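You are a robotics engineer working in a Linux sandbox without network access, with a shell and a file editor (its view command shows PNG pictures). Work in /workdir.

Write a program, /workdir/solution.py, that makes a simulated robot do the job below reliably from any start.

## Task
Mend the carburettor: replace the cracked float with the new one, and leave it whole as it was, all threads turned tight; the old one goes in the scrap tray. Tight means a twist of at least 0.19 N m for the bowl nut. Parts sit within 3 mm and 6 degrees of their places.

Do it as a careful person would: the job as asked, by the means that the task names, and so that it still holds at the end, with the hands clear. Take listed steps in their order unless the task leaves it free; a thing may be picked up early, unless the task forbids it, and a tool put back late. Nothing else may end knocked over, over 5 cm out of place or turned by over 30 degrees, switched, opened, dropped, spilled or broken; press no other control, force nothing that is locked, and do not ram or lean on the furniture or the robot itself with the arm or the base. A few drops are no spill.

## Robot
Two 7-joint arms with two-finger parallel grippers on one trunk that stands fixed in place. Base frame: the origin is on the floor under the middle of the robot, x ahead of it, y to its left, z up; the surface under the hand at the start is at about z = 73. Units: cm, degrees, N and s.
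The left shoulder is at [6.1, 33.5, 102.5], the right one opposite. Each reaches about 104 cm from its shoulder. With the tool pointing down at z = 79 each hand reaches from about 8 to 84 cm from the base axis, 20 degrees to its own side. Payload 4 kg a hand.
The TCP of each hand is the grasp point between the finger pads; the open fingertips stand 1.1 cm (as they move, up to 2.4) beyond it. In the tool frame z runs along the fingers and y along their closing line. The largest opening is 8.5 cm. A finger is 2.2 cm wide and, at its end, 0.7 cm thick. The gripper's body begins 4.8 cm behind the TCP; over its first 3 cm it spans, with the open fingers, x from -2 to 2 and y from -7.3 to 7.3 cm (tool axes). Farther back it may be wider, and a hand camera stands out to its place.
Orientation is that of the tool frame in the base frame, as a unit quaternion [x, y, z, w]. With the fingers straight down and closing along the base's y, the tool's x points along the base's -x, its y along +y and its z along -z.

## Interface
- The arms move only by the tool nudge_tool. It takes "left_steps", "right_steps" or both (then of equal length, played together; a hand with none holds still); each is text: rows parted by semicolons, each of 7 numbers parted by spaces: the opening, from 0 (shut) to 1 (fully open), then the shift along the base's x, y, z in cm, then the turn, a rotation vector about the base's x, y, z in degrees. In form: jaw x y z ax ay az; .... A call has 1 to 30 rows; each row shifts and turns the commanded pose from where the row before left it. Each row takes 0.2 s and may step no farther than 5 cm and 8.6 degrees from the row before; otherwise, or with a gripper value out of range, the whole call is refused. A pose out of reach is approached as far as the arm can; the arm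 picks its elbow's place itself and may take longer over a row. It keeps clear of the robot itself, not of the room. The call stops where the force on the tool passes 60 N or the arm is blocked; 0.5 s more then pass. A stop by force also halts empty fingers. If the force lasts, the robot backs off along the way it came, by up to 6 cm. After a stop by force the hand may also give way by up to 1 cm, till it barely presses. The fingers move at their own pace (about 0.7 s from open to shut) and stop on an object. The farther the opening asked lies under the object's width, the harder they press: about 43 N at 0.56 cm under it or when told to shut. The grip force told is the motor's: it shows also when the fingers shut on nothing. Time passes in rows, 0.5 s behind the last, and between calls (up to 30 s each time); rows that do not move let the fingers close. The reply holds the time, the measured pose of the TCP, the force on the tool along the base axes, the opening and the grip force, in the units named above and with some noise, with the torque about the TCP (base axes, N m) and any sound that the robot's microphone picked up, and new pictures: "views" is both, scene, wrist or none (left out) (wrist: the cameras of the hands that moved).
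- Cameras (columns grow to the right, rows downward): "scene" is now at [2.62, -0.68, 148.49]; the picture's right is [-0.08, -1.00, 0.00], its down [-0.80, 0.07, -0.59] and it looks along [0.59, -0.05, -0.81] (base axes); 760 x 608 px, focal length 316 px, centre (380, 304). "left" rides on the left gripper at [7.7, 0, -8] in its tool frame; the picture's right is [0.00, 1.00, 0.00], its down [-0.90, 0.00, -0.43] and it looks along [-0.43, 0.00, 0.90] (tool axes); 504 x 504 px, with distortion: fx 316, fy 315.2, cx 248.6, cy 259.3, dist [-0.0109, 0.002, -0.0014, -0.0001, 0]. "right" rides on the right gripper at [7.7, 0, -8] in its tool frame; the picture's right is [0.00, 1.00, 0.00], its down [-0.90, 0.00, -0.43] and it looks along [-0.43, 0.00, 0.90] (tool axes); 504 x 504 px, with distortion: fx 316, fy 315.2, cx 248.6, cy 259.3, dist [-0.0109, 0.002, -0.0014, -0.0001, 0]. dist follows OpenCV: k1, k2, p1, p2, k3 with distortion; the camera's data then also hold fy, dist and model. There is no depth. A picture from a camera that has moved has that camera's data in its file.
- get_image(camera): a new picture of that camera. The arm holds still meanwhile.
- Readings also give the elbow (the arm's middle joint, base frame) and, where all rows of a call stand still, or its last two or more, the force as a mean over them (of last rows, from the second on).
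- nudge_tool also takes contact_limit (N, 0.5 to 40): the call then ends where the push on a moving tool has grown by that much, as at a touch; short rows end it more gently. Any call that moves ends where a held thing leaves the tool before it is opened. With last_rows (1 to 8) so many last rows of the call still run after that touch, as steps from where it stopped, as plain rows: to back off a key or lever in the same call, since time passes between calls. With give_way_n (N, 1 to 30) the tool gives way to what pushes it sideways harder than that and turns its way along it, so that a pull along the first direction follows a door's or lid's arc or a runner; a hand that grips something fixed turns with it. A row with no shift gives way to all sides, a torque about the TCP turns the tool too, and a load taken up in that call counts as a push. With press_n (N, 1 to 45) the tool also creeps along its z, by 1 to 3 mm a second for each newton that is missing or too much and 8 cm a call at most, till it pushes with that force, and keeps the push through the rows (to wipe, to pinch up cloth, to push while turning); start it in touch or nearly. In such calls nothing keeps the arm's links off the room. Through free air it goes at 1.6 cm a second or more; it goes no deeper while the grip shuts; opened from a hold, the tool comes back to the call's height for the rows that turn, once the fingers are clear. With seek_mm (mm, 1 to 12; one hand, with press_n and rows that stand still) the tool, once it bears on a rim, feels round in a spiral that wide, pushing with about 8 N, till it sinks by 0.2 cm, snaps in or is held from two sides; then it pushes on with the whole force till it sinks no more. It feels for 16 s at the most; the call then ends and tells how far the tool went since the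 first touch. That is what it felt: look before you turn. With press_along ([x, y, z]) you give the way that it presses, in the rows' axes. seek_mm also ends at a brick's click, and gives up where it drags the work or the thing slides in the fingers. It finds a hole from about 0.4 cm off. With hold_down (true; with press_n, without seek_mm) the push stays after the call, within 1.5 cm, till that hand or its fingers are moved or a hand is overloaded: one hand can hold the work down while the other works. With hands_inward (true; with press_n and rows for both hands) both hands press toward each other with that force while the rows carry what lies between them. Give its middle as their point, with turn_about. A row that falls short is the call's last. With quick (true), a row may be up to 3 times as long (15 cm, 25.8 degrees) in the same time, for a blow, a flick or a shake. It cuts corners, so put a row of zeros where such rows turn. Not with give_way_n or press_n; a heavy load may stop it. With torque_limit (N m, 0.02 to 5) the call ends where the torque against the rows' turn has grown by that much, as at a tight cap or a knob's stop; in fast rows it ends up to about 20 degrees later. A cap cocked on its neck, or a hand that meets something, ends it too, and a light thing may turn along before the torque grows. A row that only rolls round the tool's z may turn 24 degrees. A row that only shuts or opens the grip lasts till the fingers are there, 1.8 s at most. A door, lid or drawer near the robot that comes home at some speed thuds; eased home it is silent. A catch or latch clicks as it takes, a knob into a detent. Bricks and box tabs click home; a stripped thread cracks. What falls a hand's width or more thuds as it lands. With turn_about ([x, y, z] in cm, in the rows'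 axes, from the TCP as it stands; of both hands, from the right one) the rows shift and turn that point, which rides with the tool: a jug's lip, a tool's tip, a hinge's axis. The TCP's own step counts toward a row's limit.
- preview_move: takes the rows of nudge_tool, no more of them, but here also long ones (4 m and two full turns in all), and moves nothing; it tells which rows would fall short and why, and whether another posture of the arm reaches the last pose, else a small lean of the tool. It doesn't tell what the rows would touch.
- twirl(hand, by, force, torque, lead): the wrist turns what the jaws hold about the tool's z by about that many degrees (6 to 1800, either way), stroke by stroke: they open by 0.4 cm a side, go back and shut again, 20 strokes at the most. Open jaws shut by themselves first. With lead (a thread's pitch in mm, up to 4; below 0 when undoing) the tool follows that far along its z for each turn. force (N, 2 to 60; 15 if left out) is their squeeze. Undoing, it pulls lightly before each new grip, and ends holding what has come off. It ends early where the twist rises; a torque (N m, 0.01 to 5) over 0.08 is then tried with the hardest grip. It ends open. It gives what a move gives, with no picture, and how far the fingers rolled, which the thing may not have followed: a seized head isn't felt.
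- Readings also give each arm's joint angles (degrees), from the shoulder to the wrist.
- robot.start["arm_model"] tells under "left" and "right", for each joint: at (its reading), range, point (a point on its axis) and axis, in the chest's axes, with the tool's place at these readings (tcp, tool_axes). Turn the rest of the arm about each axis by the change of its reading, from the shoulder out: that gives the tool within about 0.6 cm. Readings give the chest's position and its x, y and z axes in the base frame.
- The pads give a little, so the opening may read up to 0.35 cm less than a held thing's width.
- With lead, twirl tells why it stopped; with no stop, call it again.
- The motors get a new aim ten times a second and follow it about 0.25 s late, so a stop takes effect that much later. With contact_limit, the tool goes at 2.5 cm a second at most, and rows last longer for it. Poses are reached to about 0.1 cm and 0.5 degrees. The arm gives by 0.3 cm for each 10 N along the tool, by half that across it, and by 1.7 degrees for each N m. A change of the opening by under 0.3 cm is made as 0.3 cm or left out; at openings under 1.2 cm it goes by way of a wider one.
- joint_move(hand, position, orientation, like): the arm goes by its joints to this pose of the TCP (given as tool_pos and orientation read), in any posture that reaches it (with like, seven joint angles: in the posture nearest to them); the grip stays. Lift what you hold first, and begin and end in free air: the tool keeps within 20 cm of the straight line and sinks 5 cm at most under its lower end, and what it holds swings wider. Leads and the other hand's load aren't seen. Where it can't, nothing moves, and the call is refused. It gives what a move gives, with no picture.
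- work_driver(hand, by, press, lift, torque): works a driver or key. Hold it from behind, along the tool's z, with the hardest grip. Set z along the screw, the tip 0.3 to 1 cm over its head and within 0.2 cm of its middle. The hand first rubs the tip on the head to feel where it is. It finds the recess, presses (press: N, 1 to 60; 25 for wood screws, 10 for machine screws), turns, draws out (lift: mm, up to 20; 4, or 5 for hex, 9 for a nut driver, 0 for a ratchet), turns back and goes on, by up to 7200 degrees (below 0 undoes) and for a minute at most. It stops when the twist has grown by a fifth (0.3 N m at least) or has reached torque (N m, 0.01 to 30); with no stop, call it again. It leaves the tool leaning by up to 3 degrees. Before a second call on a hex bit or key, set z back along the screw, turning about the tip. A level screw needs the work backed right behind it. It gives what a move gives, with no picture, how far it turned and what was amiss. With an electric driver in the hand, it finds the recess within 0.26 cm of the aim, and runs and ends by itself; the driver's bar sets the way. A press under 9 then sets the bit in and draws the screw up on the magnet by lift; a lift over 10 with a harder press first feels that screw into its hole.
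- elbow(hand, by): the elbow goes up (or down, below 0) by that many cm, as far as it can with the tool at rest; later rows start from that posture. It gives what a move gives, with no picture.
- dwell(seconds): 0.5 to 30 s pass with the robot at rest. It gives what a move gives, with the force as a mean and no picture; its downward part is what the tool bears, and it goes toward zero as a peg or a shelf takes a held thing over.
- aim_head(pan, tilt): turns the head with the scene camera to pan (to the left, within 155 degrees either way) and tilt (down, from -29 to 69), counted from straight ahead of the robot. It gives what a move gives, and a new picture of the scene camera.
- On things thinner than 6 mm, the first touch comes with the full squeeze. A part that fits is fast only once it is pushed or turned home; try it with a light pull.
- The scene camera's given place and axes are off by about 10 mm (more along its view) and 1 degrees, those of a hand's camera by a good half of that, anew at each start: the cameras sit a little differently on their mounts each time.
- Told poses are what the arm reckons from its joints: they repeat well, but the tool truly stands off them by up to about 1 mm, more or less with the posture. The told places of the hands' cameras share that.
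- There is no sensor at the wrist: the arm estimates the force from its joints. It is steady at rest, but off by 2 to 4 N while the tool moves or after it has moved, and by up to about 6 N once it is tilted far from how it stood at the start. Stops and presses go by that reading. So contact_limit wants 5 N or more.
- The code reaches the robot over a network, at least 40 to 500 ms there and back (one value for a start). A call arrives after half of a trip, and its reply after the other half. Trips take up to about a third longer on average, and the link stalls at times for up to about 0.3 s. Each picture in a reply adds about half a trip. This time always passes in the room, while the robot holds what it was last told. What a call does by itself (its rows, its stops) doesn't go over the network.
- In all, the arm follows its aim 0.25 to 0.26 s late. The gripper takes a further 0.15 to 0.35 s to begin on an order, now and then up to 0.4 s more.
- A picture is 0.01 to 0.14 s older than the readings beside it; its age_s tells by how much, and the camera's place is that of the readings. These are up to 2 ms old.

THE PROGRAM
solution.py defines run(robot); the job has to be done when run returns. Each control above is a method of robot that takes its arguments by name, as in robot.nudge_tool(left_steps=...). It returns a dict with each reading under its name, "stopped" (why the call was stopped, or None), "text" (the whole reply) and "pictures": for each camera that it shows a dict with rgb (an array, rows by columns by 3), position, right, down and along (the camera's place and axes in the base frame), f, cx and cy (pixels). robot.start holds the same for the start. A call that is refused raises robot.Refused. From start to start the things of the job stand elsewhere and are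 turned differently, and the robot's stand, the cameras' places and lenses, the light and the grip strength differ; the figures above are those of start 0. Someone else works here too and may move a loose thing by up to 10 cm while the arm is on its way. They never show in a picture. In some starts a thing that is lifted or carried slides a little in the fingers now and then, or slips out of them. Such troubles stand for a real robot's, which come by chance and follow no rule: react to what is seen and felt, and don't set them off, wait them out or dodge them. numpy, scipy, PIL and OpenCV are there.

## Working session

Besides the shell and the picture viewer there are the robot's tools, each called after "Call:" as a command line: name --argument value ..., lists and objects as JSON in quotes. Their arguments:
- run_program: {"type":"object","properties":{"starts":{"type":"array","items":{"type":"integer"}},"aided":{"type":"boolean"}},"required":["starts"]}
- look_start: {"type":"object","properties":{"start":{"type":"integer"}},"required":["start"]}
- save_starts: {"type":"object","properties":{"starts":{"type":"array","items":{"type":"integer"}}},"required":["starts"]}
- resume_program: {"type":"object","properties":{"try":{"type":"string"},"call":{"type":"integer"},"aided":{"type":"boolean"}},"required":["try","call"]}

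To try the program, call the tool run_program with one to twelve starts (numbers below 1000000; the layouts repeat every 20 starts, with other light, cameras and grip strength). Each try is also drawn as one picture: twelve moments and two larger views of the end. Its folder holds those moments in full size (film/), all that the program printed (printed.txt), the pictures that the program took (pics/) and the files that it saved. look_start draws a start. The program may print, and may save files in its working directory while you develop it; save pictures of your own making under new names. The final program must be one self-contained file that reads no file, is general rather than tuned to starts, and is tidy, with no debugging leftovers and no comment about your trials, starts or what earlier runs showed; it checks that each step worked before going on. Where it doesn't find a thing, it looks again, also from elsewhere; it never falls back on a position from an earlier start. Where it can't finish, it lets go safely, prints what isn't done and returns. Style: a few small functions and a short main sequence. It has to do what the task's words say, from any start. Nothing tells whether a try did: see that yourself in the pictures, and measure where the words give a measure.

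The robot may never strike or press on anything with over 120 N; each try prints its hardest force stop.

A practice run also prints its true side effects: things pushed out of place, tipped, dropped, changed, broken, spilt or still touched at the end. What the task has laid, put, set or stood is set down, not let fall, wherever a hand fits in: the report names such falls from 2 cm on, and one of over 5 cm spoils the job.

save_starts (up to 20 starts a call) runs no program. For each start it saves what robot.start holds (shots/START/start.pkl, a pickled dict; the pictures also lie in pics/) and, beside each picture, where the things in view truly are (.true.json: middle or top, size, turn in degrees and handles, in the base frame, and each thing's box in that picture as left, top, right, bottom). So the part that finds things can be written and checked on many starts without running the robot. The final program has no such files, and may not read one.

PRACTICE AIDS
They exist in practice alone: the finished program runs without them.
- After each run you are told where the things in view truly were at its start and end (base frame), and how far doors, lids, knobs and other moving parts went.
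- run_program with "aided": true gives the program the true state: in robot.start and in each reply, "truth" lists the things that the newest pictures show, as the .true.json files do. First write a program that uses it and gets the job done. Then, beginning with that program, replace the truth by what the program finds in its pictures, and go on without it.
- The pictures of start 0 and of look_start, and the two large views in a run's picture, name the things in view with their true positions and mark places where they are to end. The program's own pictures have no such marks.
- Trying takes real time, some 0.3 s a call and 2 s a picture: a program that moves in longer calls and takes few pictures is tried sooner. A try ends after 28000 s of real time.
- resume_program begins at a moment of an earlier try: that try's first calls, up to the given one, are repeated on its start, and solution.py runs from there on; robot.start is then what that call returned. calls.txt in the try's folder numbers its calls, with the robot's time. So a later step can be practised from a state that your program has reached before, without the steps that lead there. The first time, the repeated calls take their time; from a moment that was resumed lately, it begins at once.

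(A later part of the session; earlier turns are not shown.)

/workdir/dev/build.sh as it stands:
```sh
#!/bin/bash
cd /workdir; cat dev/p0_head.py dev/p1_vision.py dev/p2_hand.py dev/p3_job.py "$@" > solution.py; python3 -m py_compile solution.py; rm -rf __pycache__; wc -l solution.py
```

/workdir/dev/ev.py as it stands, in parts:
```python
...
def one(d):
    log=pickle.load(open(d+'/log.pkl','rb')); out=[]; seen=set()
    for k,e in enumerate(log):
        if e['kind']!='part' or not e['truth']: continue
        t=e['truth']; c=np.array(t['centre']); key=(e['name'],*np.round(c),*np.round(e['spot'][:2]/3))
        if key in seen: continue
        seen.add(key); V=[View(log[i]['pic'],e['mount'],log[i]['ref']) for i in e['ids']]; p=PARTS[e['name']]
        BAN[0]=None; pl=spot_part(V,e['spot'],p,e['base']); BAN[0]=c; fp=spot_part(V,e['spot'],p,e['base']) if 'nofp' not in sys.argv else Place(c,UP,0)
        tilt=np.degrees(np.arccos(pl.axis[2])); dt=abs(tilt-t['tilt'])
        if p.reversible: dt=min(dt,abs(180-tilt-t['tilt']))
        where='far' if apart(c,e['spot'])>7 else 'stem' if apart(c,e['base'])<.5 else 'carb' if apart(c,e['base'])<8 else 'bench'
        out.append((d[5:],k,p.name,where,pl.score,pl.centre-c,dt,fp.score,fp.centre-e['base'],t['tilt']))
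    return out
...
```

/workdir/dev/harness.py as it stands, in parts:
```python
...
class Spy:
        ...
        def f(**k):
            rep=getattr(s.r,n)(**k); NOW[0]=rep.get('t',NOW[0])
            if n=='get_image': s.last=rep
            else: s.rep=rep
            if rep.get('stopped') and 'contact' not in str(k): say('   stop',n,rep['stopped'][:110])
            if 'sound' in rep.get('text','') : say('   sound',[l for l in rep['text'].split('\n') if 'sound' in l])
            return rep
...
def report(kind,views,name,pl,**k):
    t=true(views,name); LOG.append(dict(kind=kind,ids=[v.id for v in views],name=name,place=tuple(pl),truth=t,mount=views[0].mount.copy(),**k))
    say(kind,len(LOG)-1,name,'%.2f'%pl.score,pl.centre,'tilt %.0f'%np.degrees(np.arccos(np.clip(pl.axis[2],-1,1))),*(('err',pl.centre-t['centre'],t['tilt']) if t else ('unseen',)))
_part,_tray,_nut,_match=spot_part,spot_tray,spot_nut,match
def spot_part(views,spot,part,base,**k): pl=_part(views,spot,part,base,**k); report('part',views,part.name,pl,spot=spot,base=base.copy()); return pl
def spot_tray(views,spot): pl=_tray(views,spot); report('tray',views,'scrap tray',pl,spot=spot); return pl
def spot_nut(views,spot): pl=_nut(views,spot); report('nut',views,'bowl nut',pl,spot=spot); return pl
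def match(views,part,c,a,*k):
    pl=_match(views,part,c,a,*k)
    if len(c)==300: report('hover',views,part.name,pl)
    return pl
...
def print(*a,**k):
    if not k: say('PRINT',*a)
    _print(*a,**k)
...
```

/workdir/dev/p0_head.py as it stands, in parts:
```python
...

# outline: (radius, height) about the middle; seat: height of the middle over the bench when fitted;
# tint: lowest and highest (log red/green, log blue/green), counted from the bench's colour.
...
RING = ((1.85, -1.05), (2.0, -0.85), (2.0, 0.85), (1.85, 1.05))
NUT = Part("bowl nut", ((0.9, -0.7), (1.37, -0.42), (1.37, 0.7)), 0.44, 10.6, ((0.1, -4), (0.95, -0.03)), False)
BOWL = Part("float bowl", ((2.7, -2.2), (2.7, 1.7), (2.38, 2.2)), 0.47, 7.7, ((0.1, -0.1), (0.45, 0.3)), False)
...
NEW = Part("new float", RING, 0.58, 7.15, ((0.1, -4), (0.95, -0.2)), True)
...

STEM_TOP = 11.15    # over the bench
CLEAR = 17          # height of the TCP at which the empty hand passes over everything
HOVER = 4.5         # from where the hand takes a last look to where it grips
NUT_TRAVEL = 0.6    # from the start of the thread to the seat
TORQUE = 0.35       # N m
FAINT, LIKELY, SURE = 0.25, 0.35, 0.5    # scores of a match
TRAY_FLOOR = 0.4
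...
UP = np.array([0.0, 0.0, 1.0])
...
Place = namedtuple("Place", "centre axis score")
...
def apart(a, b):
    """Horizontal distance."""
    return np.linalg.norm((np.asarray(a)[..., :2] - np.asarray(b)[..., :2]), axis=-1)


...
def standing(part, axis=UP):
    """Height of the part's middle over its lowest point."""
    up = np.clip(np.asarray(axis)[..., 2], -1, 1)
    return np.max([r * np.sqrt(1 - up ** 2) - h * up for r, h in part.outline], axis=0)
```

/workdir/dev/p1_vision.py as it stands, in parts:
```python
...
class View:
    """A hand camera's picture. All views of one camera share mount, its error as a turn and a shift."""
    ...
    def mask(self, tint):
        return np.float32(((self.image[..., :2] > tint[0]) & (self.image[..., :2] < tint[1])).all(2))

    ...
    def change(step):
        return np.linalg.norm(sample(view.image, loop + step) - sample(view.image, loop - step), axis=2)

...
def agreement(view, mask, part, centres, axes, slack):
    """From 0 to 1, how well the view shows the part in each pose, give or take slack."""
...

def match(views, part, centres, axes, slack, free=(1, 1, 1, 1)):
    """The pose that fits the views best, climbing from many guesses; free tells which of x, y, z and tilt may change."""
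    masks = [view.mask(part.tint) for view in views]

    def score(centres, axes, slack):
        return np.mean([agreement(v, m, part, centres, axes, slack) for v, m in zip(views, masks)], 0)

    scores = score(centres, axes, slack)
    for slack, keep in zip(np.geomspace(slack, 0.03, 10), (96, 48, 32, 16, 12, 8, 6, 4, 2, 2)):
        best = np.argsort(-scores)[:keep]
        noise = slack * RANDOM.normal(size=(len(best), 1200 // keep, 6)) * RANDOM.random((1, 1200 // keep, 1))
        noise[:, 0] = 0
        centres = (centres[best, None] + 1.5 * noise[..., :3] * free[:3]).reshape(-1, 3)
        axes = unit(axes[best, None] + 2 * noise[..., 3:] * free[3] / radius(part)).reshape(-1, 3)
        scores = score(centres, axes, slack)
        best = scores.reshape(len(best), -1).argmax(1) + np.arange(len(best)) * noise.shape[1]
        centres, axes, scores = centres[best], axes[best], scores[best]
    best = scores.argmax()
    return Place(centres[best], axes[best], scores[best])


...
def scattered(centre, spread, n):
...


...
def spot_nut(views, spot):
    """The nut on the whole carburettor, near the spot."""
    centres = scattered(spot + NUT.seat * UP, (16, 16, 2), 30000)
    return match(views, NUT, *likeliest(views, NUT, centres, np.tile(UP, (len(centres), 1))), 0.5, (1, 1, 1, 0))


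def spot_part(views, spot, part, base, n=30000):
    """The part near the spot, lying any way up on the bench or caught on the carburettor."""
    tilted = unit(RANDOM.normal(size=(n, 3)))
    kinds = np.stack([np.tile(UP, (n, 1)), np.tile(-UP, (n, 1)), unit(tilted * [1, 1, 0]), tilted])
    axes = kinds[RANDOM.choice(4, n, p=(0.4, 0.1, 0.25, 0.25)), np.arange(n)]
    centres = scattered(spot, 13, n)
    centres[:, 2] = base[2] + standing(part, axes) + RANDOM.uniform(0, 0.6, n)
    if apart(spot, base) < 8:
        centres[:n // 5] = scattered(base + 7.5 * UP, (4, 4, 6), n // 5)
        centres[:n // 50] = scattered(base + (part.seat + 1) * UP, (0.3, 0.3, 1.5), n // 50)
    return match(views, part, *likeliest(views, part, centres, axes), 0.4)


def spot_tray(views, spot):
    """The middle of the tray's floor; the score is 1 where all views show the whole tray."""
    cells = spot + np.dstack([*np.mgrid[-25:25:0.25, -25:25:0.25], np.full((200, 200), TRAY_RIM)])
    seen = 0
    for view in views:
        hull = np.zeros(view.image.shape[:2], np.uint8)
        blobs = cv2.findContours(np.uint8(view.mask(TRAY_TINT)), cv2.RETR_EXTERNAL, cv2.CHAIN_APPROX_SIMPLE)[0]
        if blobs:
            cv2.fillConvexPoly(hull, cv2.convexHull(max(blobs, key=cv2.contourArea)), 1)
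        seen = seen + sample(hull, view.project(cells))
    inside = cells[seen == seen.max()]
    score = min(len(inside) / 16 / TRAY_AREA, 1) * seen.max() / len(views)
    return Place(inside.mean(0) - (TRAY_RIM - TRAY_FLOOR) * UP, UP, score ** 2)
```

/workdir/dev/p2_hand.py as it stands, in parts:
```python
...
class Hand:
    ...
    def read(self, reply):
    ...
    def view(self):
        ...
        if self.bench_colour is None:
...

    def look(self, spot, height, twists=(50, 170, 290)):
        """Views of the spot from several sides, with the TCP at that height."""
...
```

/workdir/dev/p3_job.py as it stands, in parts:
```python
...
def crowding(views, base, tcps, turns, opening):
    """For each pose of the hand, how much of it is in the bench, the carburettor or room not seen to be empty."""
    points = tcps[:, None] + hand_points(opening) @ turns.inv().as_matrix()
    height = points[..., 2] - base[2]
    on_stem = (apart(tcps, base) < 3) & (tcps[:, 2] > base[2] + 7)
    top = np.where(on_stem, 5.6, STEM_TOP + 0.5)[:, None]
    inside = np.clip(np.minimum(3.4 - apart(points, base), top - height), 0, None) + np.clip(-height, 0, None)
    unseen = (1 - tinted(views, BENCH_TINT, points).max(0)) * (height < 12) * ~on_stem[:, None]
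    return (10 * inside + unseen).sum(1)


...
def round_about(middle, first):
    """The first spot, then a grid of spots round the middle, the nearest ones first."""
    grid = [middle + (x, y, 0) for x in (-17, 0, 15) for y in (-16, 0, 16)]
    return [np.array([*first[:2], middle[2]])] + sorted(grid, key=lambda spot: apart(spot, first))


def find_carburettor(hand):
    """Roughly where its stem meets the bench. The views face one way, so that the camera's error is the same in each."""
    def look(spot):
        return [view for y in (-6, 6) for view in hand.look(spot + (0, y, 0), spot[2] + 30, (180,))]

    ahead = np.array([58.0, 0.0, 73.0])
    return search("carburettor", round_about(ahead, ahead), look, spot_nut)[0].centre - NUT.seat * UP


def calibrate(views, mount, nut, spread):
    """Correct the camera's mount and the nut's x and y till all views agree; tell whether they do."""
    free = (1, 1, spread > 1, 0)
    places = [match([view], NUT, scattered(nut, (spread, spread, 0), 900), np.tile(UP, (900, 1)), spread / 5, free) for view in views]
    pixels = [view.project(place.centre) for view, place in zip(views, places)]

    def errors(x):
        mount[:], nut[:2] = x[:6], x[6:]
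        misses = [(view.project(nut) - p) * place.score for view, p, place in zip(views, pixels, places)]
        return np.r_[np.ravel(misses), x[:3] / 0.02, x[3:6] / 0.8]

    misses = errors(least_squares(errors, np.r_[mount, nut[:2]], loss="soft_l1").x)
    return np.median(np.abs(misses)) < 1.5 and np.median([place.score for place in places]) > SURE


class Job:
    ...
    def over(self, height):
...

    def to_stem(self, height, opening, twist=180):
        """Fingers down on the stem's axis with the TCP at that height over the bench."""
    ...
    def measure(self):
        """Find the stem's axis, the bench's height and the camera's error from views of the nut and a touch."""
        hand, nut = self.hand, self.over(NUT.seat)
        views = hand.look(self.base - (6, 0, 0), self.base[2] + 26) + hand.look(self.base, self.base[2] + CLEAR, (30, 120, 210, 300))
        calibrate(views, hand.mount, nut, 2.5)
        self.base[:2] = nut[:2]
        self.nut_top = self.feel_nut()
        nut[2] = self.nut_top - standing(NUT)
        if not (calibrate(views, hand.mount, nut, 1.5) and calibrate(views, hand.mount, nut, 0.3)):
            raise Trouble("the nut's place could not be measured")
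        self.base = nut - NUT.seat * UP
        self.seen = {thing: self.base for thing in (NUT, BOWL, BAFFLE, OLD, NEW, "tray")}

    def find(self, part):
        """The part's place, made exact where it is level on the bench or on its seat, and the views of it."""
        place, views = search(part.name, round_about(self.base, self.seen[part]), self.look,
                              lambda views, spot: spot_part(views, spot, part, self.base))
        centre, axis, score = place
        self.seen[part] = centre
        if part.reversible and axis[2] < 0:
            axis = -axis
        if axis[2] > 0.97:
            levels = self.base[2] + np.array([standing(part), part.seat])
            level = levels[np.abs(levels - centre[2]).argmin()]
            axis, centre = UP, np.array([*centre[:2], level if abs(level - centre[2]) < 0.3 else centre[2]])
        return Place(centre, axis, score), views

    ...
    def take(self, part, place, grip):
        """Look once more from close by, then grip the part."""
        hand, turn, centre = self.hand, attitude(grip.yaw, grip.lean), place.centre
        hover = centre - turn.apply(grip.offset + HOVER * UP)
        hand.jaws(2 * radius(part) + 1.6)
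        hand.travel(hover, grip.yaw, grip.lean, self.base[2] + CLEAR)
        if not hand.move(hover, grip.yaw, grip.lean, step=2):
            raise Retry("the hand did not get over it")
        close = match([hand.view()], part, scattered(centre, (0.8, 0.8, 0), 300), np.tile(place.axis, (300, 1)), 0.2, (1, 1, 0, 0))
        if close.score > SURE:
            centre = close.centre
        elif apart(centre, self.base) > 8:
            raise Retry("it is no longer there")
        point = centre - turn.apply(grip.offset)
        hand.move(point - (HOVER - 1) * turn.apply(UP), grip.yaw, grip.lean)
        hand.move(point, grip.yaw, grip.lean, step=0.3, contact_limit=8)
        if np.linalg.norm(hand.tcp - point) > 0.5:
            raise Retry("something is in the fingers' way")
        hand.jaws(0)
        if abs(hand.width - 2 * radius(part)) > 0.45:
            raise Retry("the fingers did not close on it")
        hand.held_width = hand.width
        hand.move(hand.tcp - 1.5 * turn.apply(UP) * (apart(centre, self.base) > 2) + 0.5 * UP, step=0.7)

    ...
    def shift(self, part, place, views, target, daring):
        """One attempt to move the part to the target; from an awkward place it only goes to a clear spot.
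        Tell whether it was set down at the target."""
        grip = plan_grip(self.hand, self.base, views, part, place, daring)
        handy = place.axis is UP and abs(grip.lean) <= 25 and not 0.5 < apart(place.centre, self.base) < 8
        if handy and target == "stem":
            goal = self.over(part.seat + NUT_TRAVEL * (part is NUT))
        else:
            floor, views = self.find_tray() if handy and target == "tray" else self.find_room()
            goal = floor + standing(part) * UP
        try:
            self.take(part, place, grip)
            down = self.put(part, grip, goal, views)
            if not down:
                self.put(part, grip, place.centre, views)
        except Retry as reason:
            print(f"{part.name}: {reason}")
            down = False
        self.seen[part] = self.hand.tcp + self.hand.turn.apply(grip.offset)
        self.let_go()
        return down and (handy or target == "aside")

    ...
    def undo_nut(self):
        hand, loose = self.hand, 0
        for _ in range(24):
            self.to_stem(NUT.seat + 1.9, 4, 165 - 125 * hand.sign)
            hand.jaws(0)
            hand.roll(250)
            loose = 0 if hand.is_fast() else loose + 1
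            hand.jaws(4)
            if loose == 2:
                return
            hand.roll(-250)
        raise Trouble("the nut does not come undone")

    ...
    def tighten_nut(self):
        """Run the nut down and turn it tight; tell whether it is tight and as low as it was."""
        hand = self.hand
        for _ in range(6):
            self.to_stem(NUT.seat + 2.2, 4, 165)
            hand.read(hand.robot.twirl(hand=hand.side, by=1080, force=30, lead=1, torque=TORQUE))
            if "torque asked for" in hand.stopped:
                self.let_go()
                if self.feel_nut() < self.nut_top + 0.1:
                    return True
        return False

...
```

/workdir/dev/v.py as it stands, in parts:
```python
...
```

View /workdir/start0/pics/000_scene.png

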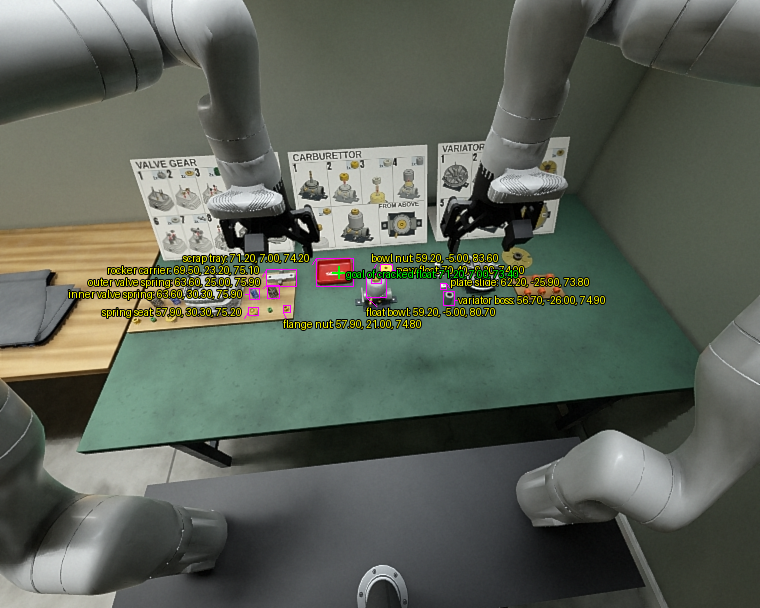

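```bash
cd /workdir && cat runs/022_start0/dev.txt | cut -c1-150 | head -120; ls runs/022_start0; nproc
```

```text
   9 nut 2 bowl nut 0.67 [59.17 -4.89 83.46] tilt 0 err [-0.03  0.11 -0.14] 0
  14 nut 5 bowl nut 0.51 [59.21 -4.85 83.59] tilt 0 err [ 0.01  0.15 -0.01] 0
  26 nut 8 bowl nut 0.72 [58.1  -4.66 82.67] tilt 0 err [-1.1   0.34 -0.93] 0
  71 nut top 84.29
  71 measure right [59.14 -5.09 72.99] [-0.41 -0.34  0.44] [-0.71 -0.13  1.15]
  90    pull 0.00 2.69 [58.98 -4.99 85.58]
 105    pull 0.00 2.75 [59.01 -5.02 85.6 ]
 120    pull 0.00 2.72 [59.09 -5.02 85.49]
 135    pull 0.00 2.69 [59.1  -5.03 85.56]
 150    pull 0.00 2.75 [59.06 -5.02 85.59]
 164    pull 0.00 2.72 [59.04 -5.   85.55]
 179    pull 0.00 2.69 [59.09 -5.04 85.55]
 194    pull 0.00 2.72 [59.08 -5.03 85.45]
 210    pull 0.00 2.72 [59.08 -5.05 85.53]
 226    pull 0.19 2.65 [59.13 -5.02 85.48]
 241    pull 0.07 2.72 [59.12 -5.06 85.52]
 255 part 20 bowl nut 0.85 [59.15 -5.09 84.24] tilt 1 err [-0.05 -0.09  0.04] 0
 255 grip twist 180 lean 0 up 0 [0.   0.   1.79]
 276 hover 25 bowl nut 0.86 [59.14 -5.11 84.24] tilt 0 err [-0.06 -0.11  0.04] 0
 294 put bowl nut True miss [0.04 0.07 0.03] lean 0
 313 part 29 float bowl 0.70 [59.13 -5.06 80.72] tilt 1 err [-0.07 -0.06  0.02] 0
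 313 grip twist 180 lean 0 up 0 [0.   0.   1.32]
 334 hover 34 float bowl 0.69 [59.18 -5.05 80.69] tilt 0 err [-0.02 -0.05 -0.01] 0
 352 put float bowl True miss [-0.    0.09 -0.05] lean 0
 370 part 38 jet baffle 0.63 [59.15 -5.09 81.91] tilt 1 err [-0.05 -0.09  0.01] 0
 370 grip twist 180 lean 0 up 0 [0.   0.   1.99]
 390 hover 43 jet baffle 0.67 [59.15 -5.04 81.89] tilt 0 err [-0.05 -0.04 -0.01] 0
 406 put jet baffle True miss [ 0.   -0.02 -0.01] lean 0
 425 part 47 cracked float 0.71 [59.14 -5.07 80.25] tilt 5 err [-0.06 -0.07  0.15] 0
 425 grip twist 180 lean 0 up 0 [0.   0.   1.55]
 438 tray 51 scrap tray 0.12 [68.88  5.12 73.39] tilt 0 err [-2.32 -1.88 -0.81] 0
 448 tray 55 scrap tray 0.11 [68.85  5.03 73.39] tilt 0 err [-2.35 -1.97 -0.81] 0
 459 tray 59 scrap tray 0.83 [71.07  6.33 73.39] tilt 0 err [-0.13 -0.67 -0.81] 0
 470 tray 63 scrap tray 0.94 [71.06  6.77 73.39] tilt 0 err [-0.14 -0.23 -0.81] 0
 477 hover 65 cracked float 0.71 [59.11 -5.07 80.14] tilt 0 err [-0.09 -0.07  0.04] 0
 494 put cracked float True miss [ 0.01 -0.    0.35] lean -15
 513 part 69 cracked float 0.66 [71.01  6.71 74.46] tilt 6 err [ 0.01 -0.09  0.06] 0
 525 tray 73 scrap tray 0.93 [71.04  6.7  73.39] tilt 0 err [-0.16 -0.3  -0.81] 0
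 535 part 77 new float 0.90 [70.35 -9.33 74.17] tilt 2 err [-0.05 -0.13  0.17] 0
 548 part 81 new float 0.91 [70.36 -9.31 74.18] tilt 1 err [-0.04 -0.11  0.18] 0
 548 grip twist 180 lean -5 up -5 [-0.09 -0.    1.55]
 558 hover 83 new float 0.90 [70.38 -9.34 74.04] tilt 0 err [-0.02 -0.14  0.04] 0
 581 put new float True miss [ 0.06 -0.05 -0.09] lean -5
 600 part 87 new float 0.86 [59.17 -5.16 80.15] tilt 2 err [-0.03 -0.06  0.05] 0
 612 part 91 jet baffle 0.82 [47.68  1.72 73.6 ] tilt 4 err [-0.02 -0.08  0.1 ] 0
 612 grip twist 180 lean 0 up 0 [0.   0.   1.99]
 622 hover 93 jet baffle 0.82 [47.67  1.72 73.49] tilt 0 err [-0.03 -0.08 -0.01] 0
 639 put jet baffle True miss [-0.02  0.01  0.06] lean -0
 657 part 97 jet baffle 0.49 [59.2  -5.04 82.16] tilt 174 err [-0.   -0.04  0.16] 0
 668 part 101 jet baffle 0.48 [59.19 -5.02 82.18] tilt 172 err [-0.01 -0.02  0.18] 0
 680 part 105 jet baffle 0.57 [61.82 -7.8  73.56] tilt 98 err [ 2.62 -2.8  -8.44] 0
 692 part 109 jet baffle 0.51 [59.17 -5.02 82.36] tilt 153 err [-0.03 -0.02  0.36] 0
 692 grip twist 240 lean 20 up -79 [0.34 0.   1.67]
 711 hover 114 jet baffle 0.46 [61.61 -7.8  73.56] tilt 82 err [ 2.41 -2.8  -8.44] 0
 714 PRINT jet baffle: something is in the fingers' way
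 731 part 118 jet baffle 0.53 [59.2  -5.04 82.18] tilt 173 err [-0.   -0.04  0.18] 0
 742 part 122 jet baffle 0.48 [59.15 -5.05 82.22] tilt 5 err [-0.05 -0.05  0.22] 0
 742 grip twist 200 lean 0 up 0 [0.   0.   1.99]
 750 hover 124 jet baffle 0.39 [59.02 -5.02 81.89] tilt 0 err [-0.18 -0.02 -0.11] 0
 765 put jet baffle True miss [0.08 0.04 0.  ] lean -0
 783 part 128 jet baffle 0.49 [59.11 -5.11 82.18] tilt 8 err [-0.09 -0.11  0.18] 0
 794 part 132 jet baffle 0.49 [59.14 -5.08 82.18] tilt 5 err [-0.06 -0.08  0.18] 0
 807 part 136 jet baffle 0.58 [61.82 -7.77 73.56] tilt 82 err [ 2.62 -2.77 -8.44] 0
 818 part 140 jet baffle 0.50 [59.18 -5.04 82.11] tilt 10 err [-0.02 -0.04  0.11] 0
 818 grip twist 240 lean 20 up -79 [0.34 0.   1.67]
 841 hover 145 jet baffle 0.44 [61.52 -7.67 73.56] tilt 82 err [ 2.32 -2.67 -8.44] 0
 844 PRINT jet baffle: something is in the fingers' way
 861 part 149 jet baffle 0.53 [59.15 -5.05 82.4 ] tilt 24 err [-0.05 -0.05  0.4 ] 0
 872 part 153 jet baffle 0.48 [59.18 -5.08 82.17] tilt 5 err [-0.02 -0.08  0.17] 0
 872 grip twist 230 lean 5 up 29 [0.09 0.   1.67]
 893 hover 158 jet baffle 0.39 [59.11 -5.04 82.4 ] tilt 24 err [-0.09 -0.04  0.4 ] 0
 912 put jet baffle True miss [0.04 0.01 0.81] lean 29
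 930 part 162 jet baffle 0.82 [47.86  1.34 73.62] tilt 5 err [-0.04 -0.06  0.12] 0
 930 grip twist 150 lean 0 up 0 [0.   0.   1.99]
 939 hover 164 jet baffle 0.84 [47.86  1.31 73.49] tilt 0 err [-0.04 -0.09 -0.01] 0
 959    stop nudge_tool stopped in row 2 (right hand): it sank and bears again, or is held from two sides; the commanded pose is now t
 959 put jet baffle True miss [-0.16 -0.1   0.  ] lean -1
 977 part 168 jet baffle 0.49 [59.17 -5.09 82.18] tilt 8 err [-0.03 -0.09  0.18] 0
 988 part 172 jet baffle 0.48 [59.16 -5.12 82.15] tilt 179 err [-0.04 -0.12  0.15] 0
1002 part 176 jet baffle 0.56 [61.84 -7.81 73.51] tilt 81 err [ 2.64 -2.81 -8.49] 0
1013 part 180 jet baffle 0.51 [59.14 -5.05 82.38] tilt 26 err [-0.06 -0.05  0.38] 0
1013 grip twist 240 lean 15 up -86 [0.26 0.   1.67]
1036 hover 185 jet baffle 0.50 [61.75 -7.81 73.51] tilt 81 err [ 2.55 -2.81 -8.49] 0
1039 PRINT jet baffle: something is in the fingers' way
1056 part 189 jet baffle 0.54 [59.15 -5.07 82.46] tilt 159 err [-0.05 -0.07  0.46] 0
1067 part 193 jet baffle 0.48 [59.13 -5.12 82.16] tilt 6 err [-0.07 -0.12  0.16] 0
1067 grip twist 220 lean 0 up 21 [0.   0.   1.67]
1088 hover 198 jet baffle 0.37 [59.2  -5.1  82.46] tilt 21 err [-0.   -0.1   0.46] 0
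1106 put jet baffle True miss [-0.02 -0.1   0.82] lean 22
1123 part 202 jet baffle 0.82 [48.35  1.85 73.66] tilt 9 err [-0.05 -0.05  0.16] 0
1123 grip twist 190 lean 0 up 0 [0.   0.   1.99]
1132 hover 204 jet baffle 0.80 [48.4   1.81 73.49] tilt 0 err [ 0.   -0.09 -0.01] 0
1139 PRINT jet baffle: the fingers did not close on it
1158 part 208 jet baffle 0.81 [53.41 -3.45 73.57] tilt 4 err [-0.09 -0.05  0.07] 0
1171 part 212 jet baffle 0.81 [53.4  -3.39 73.65] tilt 8 err [-0.1   0.01  0.15] 0
1171 grip twist 40 lean 10 up 10 [0.17 0.   2.15]
1188 hover 217 jet baffle 0.71 [53.53 -3.44 73.49] tilt 0 err [ 0.03 -0.04 -0.01] 0
1207 put jet baffle True miss [-0.06 -0.07  0.09] lean 10
1225 part 221 jet baffle 0.81 [47.84  1.68 73.68] tilt 9 err [-0.06 -0.02  0.18] 0
1225 grip twist 170 lean 0 up 0 [0.   0.   1.99]
1234 hover 223 jet baffle 0.83 [47.84  1.62 73.49] tilt 0 err [-0.06 -0.08 -0.01] 0
1251 put jet baffle True miss [-0.01  0.02  0.06] lean -0
1269 part 227 jet baffle 0.49 [59.17 -5.05 82.16] tilt 5 err [-0.03 -0.05  0.16] 0
1281 part 231 jet baffle 0.50 [59.12 -5.09 82.18] tilt 8 err [-0.08 -0.09  0.18] 0
1292 part 235 jet baffle 0.57 [61.81 -7.75 73.5 ] tilt 98 err [ 2.61 -2.75 -8.5 ] 0
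1304 part 239 jet baffle 0.52 [59.17 -5.03 82.43] tilt 26 err [-0.03 -0.03  0.43] 0
1304 grip twist 240 lean 15 up -84 [0.26 0.   1.67]
1322 hover 244 jet baffle 0.45 [61.64 -7.78 73.5 ] tilt 82 err [ 2.44 -2.78 -8.5 ] 0
1326 PRINT jet baffle: something is in the fingers' way
1329 PRINT Not done: the jet baffle could not be brought to its place.
calls.txt
dev.txt
film
film.png
log.pkl
pics
printed.txt
solution.py
2
```

```bash
cd /workdir && ls runs/019_start1 && python3 - <<'E'
import pickle,collections
for r in ('019_start1','019_start5','020_start9','021_start0'):
    try:
        log=pickle.load(open(f'runs/{r}/log.pkl','rb'))
        print(r,len(log),type(log[0]), log[0].keys() if isinstance(log[0],dict) else None)
        print(collections.Counter(e.get('kind') for e in log))
    except Exception as e: print(r,e)
E
time python3 dev/ev.py 022
```

```text
calls.txt
film
film.png
log.pkl
pics
printed.txt
solution.py
019_start1 57 <class 'dict'> dict_keys(['tag', 'side', 'pic', 'truth', 'tcp', 'quat'])
Counter({None: 57})
019_start5 60 <class 'dict'> dict_keys(['tag', 'side', 'pic', 'truth', 'tcp', 'quat'])
Counter({None: 60})
020_start9 [Errno 2] No such file or directory: 'runs/020_start9/log.pkl'
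021_start0 164 <class 'dict'> dict_keys(['kind', 'pic', 'mount', 'ref', 'truth'])
Counter({'view': 124, 'nut': 39, 'measure': 1})
('bowl nut', 'stem') 1 / 1 score [0.9 0.9 0.9] dz [0.04 0.04 0.04] dtilt [1.69 1.69] false [0.61 0.61]
('cracked float', 'bench') 1 / 1 score [0.7 0.7 0.7] dz [0.03 0.03 0.03] dtilt [6.48 6.48] false [0.36 0.36]
('cracked float', 'stem') 1 / 1 score [0.75 0.75 0.75] dz [0.15 0.15 0.15] dtilt [4.56 4.56] false [0.28 0.28]
('float bowl', 'stem') 1 / 1 score [0.73 0.73 0.73] dz [0.02 0.02 0.02] dtilt [1.28 1.28] false [0.36 0.36]
('jet baffle', 'bench') 2 / 2 score [0.87 0.87 0.87] dz [0.11 0.12 0.13] dtilt [6.77 8.26] false [0.44 0.45]
('jet baffle', 'carb') 1 / 1 score [0.87 0.87 0.87] dz [0.18 0.18 0.18] dtilt [10.31 10.31] false [0.53 0.53]
('jet baffle', 'far') 1 / 2 score [0.86 0.86 0.86] dz [0.08 0.08 0.08] dtilt [2.83 2.83] false [0.49 0.5 ]
('jet baffle', 'stem') 2 / 2 score [0.71 0.72 0.72] dz [0.1  0.11 0.12] dtilt [2.46 2.77] false [0.55 0.56]
('new float', 'bench') 1 / 1 score [0.96 0.96 0.96] dz [0.19 0.19 0.19] dtilt [1.02 1.02] false [0.35 0.35]
('new float', 'far') 1 / 1 score [0.95 0.95 0.95] dz [0.18 0.18 0.18] dtilt [1.77 1.77] false [0.37 0.37]
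('new float', 'stem') 1 / 1 score [0.9 0.9 0.9] dz [0.06 0.06 0.06] dtilt [2.61 2.61] false [0.36 0.36]
FALSE 022_start0 20 bowl nut 0.61 [12.18 -4.69  1.15]
FALSE 022_start0 109 jet baffle 0.56 [ 0.14 -3.61  4.51]
FALSE 022_start0 38 jet baffle 0.54 [-0.04 -3.66  4.65]
FALSE 022_start0 212 jet baffle 0.53 [-1.95  3.02  3.81]
FALSE 022_start0 105 jet baffle 0.50 [ 2.65 -2.74  0.5 ]
real	0m41.753s
user	0m37.426s
sys	0m4.310s
```

```bash
cd /workdir && python3 - <<'E'
import re
def sub(f,a,b,n=1):
    s=open(f).read(); assert s.count(a)>=1,(f,a); open(f,'w').write(s.replace(a,b) if n==0 else s.replace(a,b,n))
p0,p1,p2,p3=('dev/p0_head.py','dev/p1_vision.py','dev/p2_hand.py','dev/p3_job.py')
sub(p0,'0.44, 10.6,','0.44, 11.2,')
sub(p0,'when fitted;','when set on the stem;')
sub(p0,'NUT_TRAVEL = 0.6    # from the start of the thread to the seat','NUT_TIGHT = 10.6    # height of the nut\'s middle when it is run down')
sub(p0,'0.25, 0.35, 0.5 ','0.25, 0.35, 0.55')
sub(p1,'''def match(views, part, centres, axes, slack, free=(1, 1, 1, 1)):
    """The pose that fits the views best, climbing from many guesses; free tells which of x, y, z and tilt may change."""
    masks = [view.mask(part.tint) for view in views]

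    def score(centres, axes, slack):
        return np.mean([agreement(v, m, part, centres, axes, slack) for v, m in zip(views, masks)], 0)

''','''def scorer(views, part):
    masks = [view.mask(part.tint) for view in views]
    return lambda *poses: np.mean([agreement(view, mask, part, *poses) for view, mask in zip(views, masks)], 0)


def match(score, part, centres, axes, slack, free=(1, 1, 1, 1)):
    """The pose that scores best, climbing from many guesses; free tells which of x, y, z and tilt may change."""
''')
sub(p1,'''    centres = scattered(spot + NUT.seat * UP, (16, 16, 2), 30000)
    return match(views, NUT,''','''    centres = scattered(spot + NUT_TIGHT * UP, (16, 16, 2), 30000)
    return match(scorer(views, NUT), NUT,''')
sub(p1,'''def spot_part(views, spot, part, base, n=30000):
    """The part near the spot, lying any way up on the bench or caught on the carburettor."""
''','''def spot_part(views, spot, part, base, whole, n=30000):
    """The part near the spot, lying any way up on the bench or caught on the carburettor.
    What looked like it in the views of the whole carburettor, with the part still on the stem, is something else."""
    now, before = scorer(views, part), scorer(whole, part)

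    def score(centres, axes, slack):
        decoy = 0 if part is NEW else np.maximum(before(centres, axes, slack) - 0.2, 0)
        return now(centres, axes, slack) - decoy * (apart(centres, base) > 1.5)

''')
sub(p1,'return match(views, part, *likeliest','return match(score, part, *likeliest')
sub(p1,'UP, score ** 2)','UP, 0.3 * score ** 0.25 + 0.7 * score ** 8)') if False else None
sub(p3,'''    return [np.array([*first[:2], middle[2]])] + sorted(grid, key=lambda spot: apart(spot, first))''',
'''    grid = sorted((spot for spot in grid if apart(spot, first) > 3), key=lambda spot: apart(spot, first))
    return [np.array([*first[:2], middle[2]])] + grid''')
sub(p3,'.centre - NUT.seat * UP','.centre - NUT_TIGHT * UP')
sub(p3,'''    places = [match([view], NUT, scattered(nut, (spread, spread, 0), 900), np.tile(UP, (900, 1)), spread / 5, free) for view in views]''',
'''    guesses = scattered(nut, (spread, spread, 0), 900), np.tile(UP, (900, 1))
    places = [match(scorer([view], NUT), NUT, *guesses, spread / 5, free) for view in views]''')
sub(p3,'self.over(NUT.seat)\n','self.over(NUT_TIGHT)\n')
sub(p3,'''        views = hand.look(self.base - (6, 0, 0), self.base[2] + 26) + hand.look(self.base, self.base[2] + CLEAR, (30, 120, 210, 300))
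''','''        views = hand.look(self.base - (6, 0, 0), self.base[2] + 26) + hand.look(self.base, self.base[2] + CLEAR, (30, 120, 210, 300))
        self.whole = views[3:]
''')
sub(p3,'self.base = nut - NUT.seat * UP','self.base = nut - NUT_TIGHT * UP')
sub(p3,'spot_part(views, spot, part, self.base))','spot_part(views, spot, part, self.base, self.whole))')
sub(p3,'''        if axis[2] > 0.97:
            levels = self.base[2] + np.array([standing(part), part.seat])
            level = levels[np.abs(levels - centre[2]).argmin()]
            axis, centre = UP, np.array([*centre[:2], level if abs(level - centre[2]) < 0.3 else centre[2]])
        return Place(centre, axis, score), views''','''        level = self.base[2] + (part.seat if apart(centre, self.base) < 0.5 else standing(part))
        if axis[2] > 0.94 and abs(level - centre[2]) < 0.35:
            axis, centre = UP, np.array([*centre[:2], level])
        return Place(centre, UP if axis[2] > 0.99 else axis, score), views''')
sub(p3,'close = match([hand.view()], part, scattered(centre, (0.8, 0.8, 0), 300), np.tile(place.axis, (300, 1)), 0.2, (1, 1, 0, 0))',
'''guesses = scattered(centre, (0.8, 0.8, 0), 300), np.tile(place.axis, (300, 1))
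        close = match(scorer([hand.view()], part), part, *guesses, 0.2, (1, 1, 0, 0))''')
sub(p3,'self.over(part.seat + NUT_TRAVEL * (part is NUT))','self.over(part.seat)',0)
sub(p3,'self.to_stem(NUT.seat + 1.9,','self.to_stem(NUT_TIGHT + 1.9,')
sub(p3,'self.to_stem(NUT.seat + 2.2,','self.to_stem(NUT_TIGHT + 2.2,')
h='dev/harness.py'
sub(h,'def spot_part(views,spot,part,base,**k): pl=_part(views,spot,part,base,**k); report(\'part\',views,part.name,pl,spot=spot,base=base.copy()); return pl',
 'def spot_part(views,spot,part,base,whole,**k): pl=_part(views,spot,part,base,whole,**k); report(\'part\',views,part.name,pl,spot=spot,base=base.copy(),whole=[v.id for v in whole]); return pl')
sub(h,'''def match(views,part,c,a,*k):
    pl=_match(views,part,c,a,*k)
    if len(c)==300: report('hover',views,part.name,pl)''','''_scorer=scorer
def scorer(views,part): f=_scorer(views,part); f.views=views; return f
def match(f,part,c,a,*k):
    pl=_match(f,part,c,a,*k)
    if len(c)==300: report('hover',f.views,part.name,pl)''')
sub('dev/ev.py',"BAN[0]=None; pl=spot_part(V,e['spot'],p,e['base']); BAN[0]=c; fp=spot_part(V,e['spot'],p,e['base'])","W=[View(log[i]['pic'],e['mount'],log[i]['ref']) for i in e.get('whole',range(12,16))]\n        BAN[0]=None; pl=spot_part(V,e['spot'],p,e['base'],W); BAN[0]=c; fp=spot_part(V,e['spot'],p,e['base'],W)")
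sub('dev/v.py',"pl=spot_part(V,e['spot'],p,e['base'])","pl=spot_part(V,e['spot'],p,e['base'],[View(log[i]['pic'],e['mount'],log[i]['ref']) for i in e['whole']])")
log=__import__('pickle').load(open('runs/022_start0/log.pkl','rb')); print([e['kind'] for e in log[:22]])
E
time python3 dev/ev.py 022
```

```text
['view', 'view', 'nut', 'view', 'view', 'nut', 'view', 'view', 'nut', 'view', 'view', 'view', 'view', 'view', 'view', 'view', 'measure', 'view', 'view', 'view', 'part', 'view']
('bowl nut', 'stem') 1 / 1 score [0.9 0.9 0.9] dz [0.04 0.04 0.04] dtilt [1.39 1.39] false [0.34 0.34]
('cracked float', 'bench') 1 / 1 score [0.7 0.7 0.7] dz [0.03 0.03 0.03] dtilt [6.48 6.48] false [0.36 0.36]
('cracked float', 'stem') 1 / 1 score [0.75 0.75 0.75] dz [0.15 0.15 0.15] dtilt [4.56 4.56] false [0.28 0.28]
('float bowl', 'stem') 1 / 1 score [0.73 0.73 0.73] dz [0.02 0.02 0.02] dtilt [1.28 1.28] false [0.32 0.32]
('jet baffle', 'bench') 2 / 2 score [0.87 0.87 0.87] dz [0.13 0.13 0.14] dtilt [6.73 8.09] false [0.4  0.42]
('jet baffle', 'carb') 1 / 1 score [0.87 0.87 0.87] dz [0.18 0.18 0.18] dtilt [9.4 9.4] false [0.51 0.51]
('jet baffle', 'far') 1 / 2 score [0.86 0.86 0.86] dz [0.07 0.07 0.07] dtilt [1.88 1.88] false [0.49 0.52]
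('jet baffle', 'stem') 2 / 2 score [0.71 0.72 0.72] dz [0.11 0.12 0.12] dtilt [2.52 2.77] false [0.54 0.56]
('new float', 'bench') 1 / 1 score [0.96 0.96 0.96] dz [0.19 0.19 0.19] dtilt [1.02 1.02] false [0.35 0.35]
('new float', 'far') 1 / 1 score [0.95 0.95 0.95] dz [0.18 0.18 0.18] dtilt [1.77 1.77] false [0.37 0.37]
('new float', 'stem') 1 / 1 score [0.9 0.9 0.9] dz [0.06 0.06 0.06] dtilt [2.61 2.61] false [0.36 0.36]
FALSE 022_start0 109 jet baffle 0.56 [ 2.   -0.73  4.87]
FALSE 022_start0 38 jet baffle 0.53 [-1.65 -1.2   4.55]
FALSE 022_start0 105 jet baffle 0.52 [24.38  0.1   2.54]
FALSE 022_start0 212 jet baffle 0.51 [-13.13   0.01   1.4 ]
FALSE 022_start0 208 jet baffle 0.45 [-0.55  2.2   1.51]
real	1m12.226s
user	1m5.533s
sys	0m6.665s
```

```bash
cd /workdir && cat > dev/ed.py <<'E'
def sub(f,a,b,n=1):
    s=open(f).read(); assert s.count(a)>=1,(f,a); open(f,'w').write(s.replace(a,b) if n==0 else s.replace(a,b,n))
p0,p1,p2,p3,h=('dev/p0_head.py','dev/p1_vision.py','dev/p2_hand.py','dev/p3_job.py','dev/harness.py')
E
python3 - <<'E'
exec(open('dev/ed.py').read())
sub(p1,'''        return now(centres, axes, slack) - decoy * (apart(centres, base) > 1.5)
''','''        in_body = (apart(centres, base) < BODY_RADIUS) & (centres[:, 2] < base[2] + BODY_TOP)
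        return now(centres, axes, slack) - decoy * (apart(centres, base) > 1.5) - in_body
''')
sub(p0,'STEM_TOP = 11.15    # over the bench\n','STEM_TOP = 11.15    # over the bench\nBODY_TOP = 5.6\nBODY_RADIUS = 3.2\n')
sub(p3,'np.where(on_stem, 5.6,','np.where(on_stem, BODY_TOP,')
sub(p3,'np.minimum(3.4 - apart','np.minimum(BODY_RADIUS + 0.2 - apart')
E
dev/build.sh dev/harness.py
```

```text
777 solution.py
```

Call:
run_program --starts '[0,1,2]' --aided true

```text
start 0: the program ran to its end; ended at 730 s after 343 calls; force stops 0; side effects: none; picture: runs/023_start0/film.png
truly, at the start (base frame, cm): new float middle [70.4, -9.2, 74.0], turned 51.0 degrees; float bowl middle [59.2, -5.0, 80.7], turned -90.0 degrees; bowl nut middle [59.2, -5.0, 83.6], turned -90.0 degrees; scrap tray top [71.2, 7.0, 73.4], turned -90.0 degrees; flange nut middle [57.9, 21.0, 74.8], turned -90.0 degrees; stem seal middle [57.9, 25.5, 74.8], turned -90.0 degrees; variator boss middle [56.7, -26.0, 74.9], turned -90.0 degrees; outer valve spring middle [63.6, 25.0, 75.9], turned -90.0 degrees; spring seat middle [57.9, 30.3, 75.2], turned -90.0 degrees; inner valve spring middle [63.6, 30.3, 75.9], turned -90.0 degrees; plate slide middle [62.2, -25.9, 73.8], turned -90.0 degrees; rocker carrier middle [69.5, 23.2, 75.1], turned -90.0 degrees; scrap tray middle [71.2, 7.0, 74.2], turned -90.0 degrees
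truly, at the end (base frame, cm): new float middle [59.2, -5.0, 80.1], turned 59.0 degrees; float bowl middle [47.4, 1.1, 75.2], turned -78.0 degrees; jet baffle middle [59.2, -5.0, 81.9], turned -42.0 degrees; bowl nut middle [46.2, -5.8, 73.7], turned -108.0 degrees; cracked float middle [71.3, 6.8, 74.4], turned -90.0 degrees; scrap tray top [71.2, 7.0, 73.4], turned -90.0 degrees; roller weight middle [56.7, -50.0, 74.7], turned -90.0 degrees; roller weight middle [56.7, -54.5, 74.7], turned -90.0 degrees; spring seat middle [57.9, 52.7, 75.2], turned -90.0 degrees; roller weight middle [56.7, -59.0, 74.7], turned -90.0 degrees; spring seat middle [57.9, 30.3, 75.2], turned -90.0 degrees; lapped cylinder head middle [64.1, 41.6, 80.6], turned -90.0 degrees; roller weight middle [61.7, -50.0, 74.7], turned -90.0 degrees; roller holder middle [59.2, -54.5, 73.5], turned -90.0 degrees
jet baffle: it slipped out of the fingers
Not done: the hand cannot get at the stem.

start 1: the program ran to its end; ended at 743 s after 345 calls; force stops 0; side effects: none; picture: runs/023_start1/film.png
truly, at the start (base frame, cm): new float middle [64.8, -5.3, 74.0], turned 72.0 degrees; float bowl middle [59.2, 5.0, 80.7], turned -90.0 degrees; bowl nut middle [59.2, 5.0, 83.6], turned -90.0 degrees; scrap tray top [71.2, 17.0, 73.4], turned -90.0 degrees; variator boss middle [56.7, -16.0, 74.9], turned -90.0 degrees; plate slide middle [62.2, -15.8, 73.8], turned -90.0 degrees; plate slide middle [66.7, -15.8, 73.8], turned -90.0 degrees; flange nut middle [57.9, 31.0, 74.8], turned -90.0 degrees; plate slide middle [71.2, -15.8, 73.8], turned -90.0 degrees; stem seal middle [57.9, 35.5, 74.8], turned -90.0 degrees; outer valve spring middle [63.6, 35.0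, 75.9], turned -90.0 degrees; spring seat middle [57.9, 40.3, 75.2], turned -90.0 degrees; inner valve spring middle [63.6, 40.3, 75.9], turned -90.0 degrees; rocker carrier middle [69.5, 33.2, 75.1], turned -90.0 degrees; roller weight middle [56.7, -40.0, 74.7], turned -90.0 degrees; scrap tray middle [71.2, 17.0, 74.2], turned -90.0 degrees
truly, at the end (base frame, cm): new float middle [59.2, 4.9, 80.1], turned 76.0 degrees; float bowl middle [48.0, -1.3, 75.2], turned -81.0 degrees; jet baffle middle [59.2, 5.0, 81.9], turned -88.0 degrees; bowl nut middle [46.3, 5.4, 73.7], turned 130.0 degrees; cracked float middle [71.3, 17.2, 74.4], turned -104.0 degrees; scrap tray top [71.2, 17.0, 73.4], turned -90.0 degrees; roller weight middle [56.7, -44.5, 74.7], turned -90.0 degrees; roller weight middle [56.7, -49.0, 74.7], turned -90.0 degrees; roller weight middle [56.7, -40.0, 74.7], turned -90.0 degrees; spring seat middle [57.9, 40.3, 75.2], turned -90.0 degrees; stem seal middle [57.9, 35.5, 74.8], turned -90.0 degrees; roller holder middle [59.2, -44.5, 73.5], turned -90.0 degrees; flange nut middle [57.9, 31.0, 74.8], turned -90.0 degrees; roller weight middle [61.7, -44.5, 74.7], turned -90.0 degrees; roller weight middle [61.7, -49.0, 74.7], turned -90.0 degrees; roller weight middle [61.7, -40.0, 74.7], turned -90.0 degrees
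new float: the hand did not get over it
new float: it slipped out of the fingers
Not done: the hand cannot get at the stem.

start 2: the program ran to its end; ended at 925 s after 422 calls; force stops 0; side effects: none; picture: runs/023_start2/film.png
truly, at the start (base frame, cm): new float middle [69.5, -10.7, 74.0], turned -19.0 degrees; float bowl middle [59.2, -10.0, 80.7], turned -90.0 degrees; bowl nut middle [59.2, -10.0, 83.6], turned -90.0 degrees; scrap tray top [71.2, 2.0, 73.4], turned -90.0 degrees; variator boss middle [56.7, -31.0, 74.9], turned -90.0 degrees; plate slide middle [62.2, -30.8, 73.8], turned -90.0 degrees; flange nut middle [57.9, 16.0, 74.8], turned -90.0 degrees; stem seal middle [57.9, 20.5, 74.8], turned -90.0 degrees; plate slide middle [66.7, -30.8, 73.8], turned -90.0 degrees; spring seat middle [57.9, 25.3, 75.2], turned -90.0 degrees; outer valve spring middle [63.6, 20.0, 75.9], turned -90.0 degrees; inner valve spring middle [63.6, 25.3, 75.9], turned -90.0 degrees; plate slide middle [71.2, -30.8, 73.8], turned -90.0 degrees; rocker carrier middle [69.5, 18.2, 75.1], turned -90.0 degrees; spring retainer middle [69.7, 25.7, 74.8], turned -90.0 degrees; lapped cylinder head middle [64.0, 36.6, 80.6], turned -90.0 degrees
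truly, at the end (base frame, cm): new float middle [59.2, -10.0, 80.1], turned -135.0 degrees; float bowl middle [59.2, -10.0, 80.7], turned -40.0 degrees; bowl nut middle [59.2, -10.0, 83.9], turned -155.0 degrees; cracked float middle [71.2, 2.1, 74.4], turned -46.0 degrees; scrap tray top [71.2, 2.0, 73.4], turned -90.0 degrees; spring seat middle [57.9, 47.7, 75.2], turned -90.0 degrees; roller weight middle [56.7, -55.0, 74.7], turned -90.0 degrees; variator boss middle [56.7, -31.0, 74.9], turned -90.0 degrees; roller weight middle [56.7, -59.5, 74.7], turned -90.0 degrees
Not done: the hand cannot get at the stem.
```

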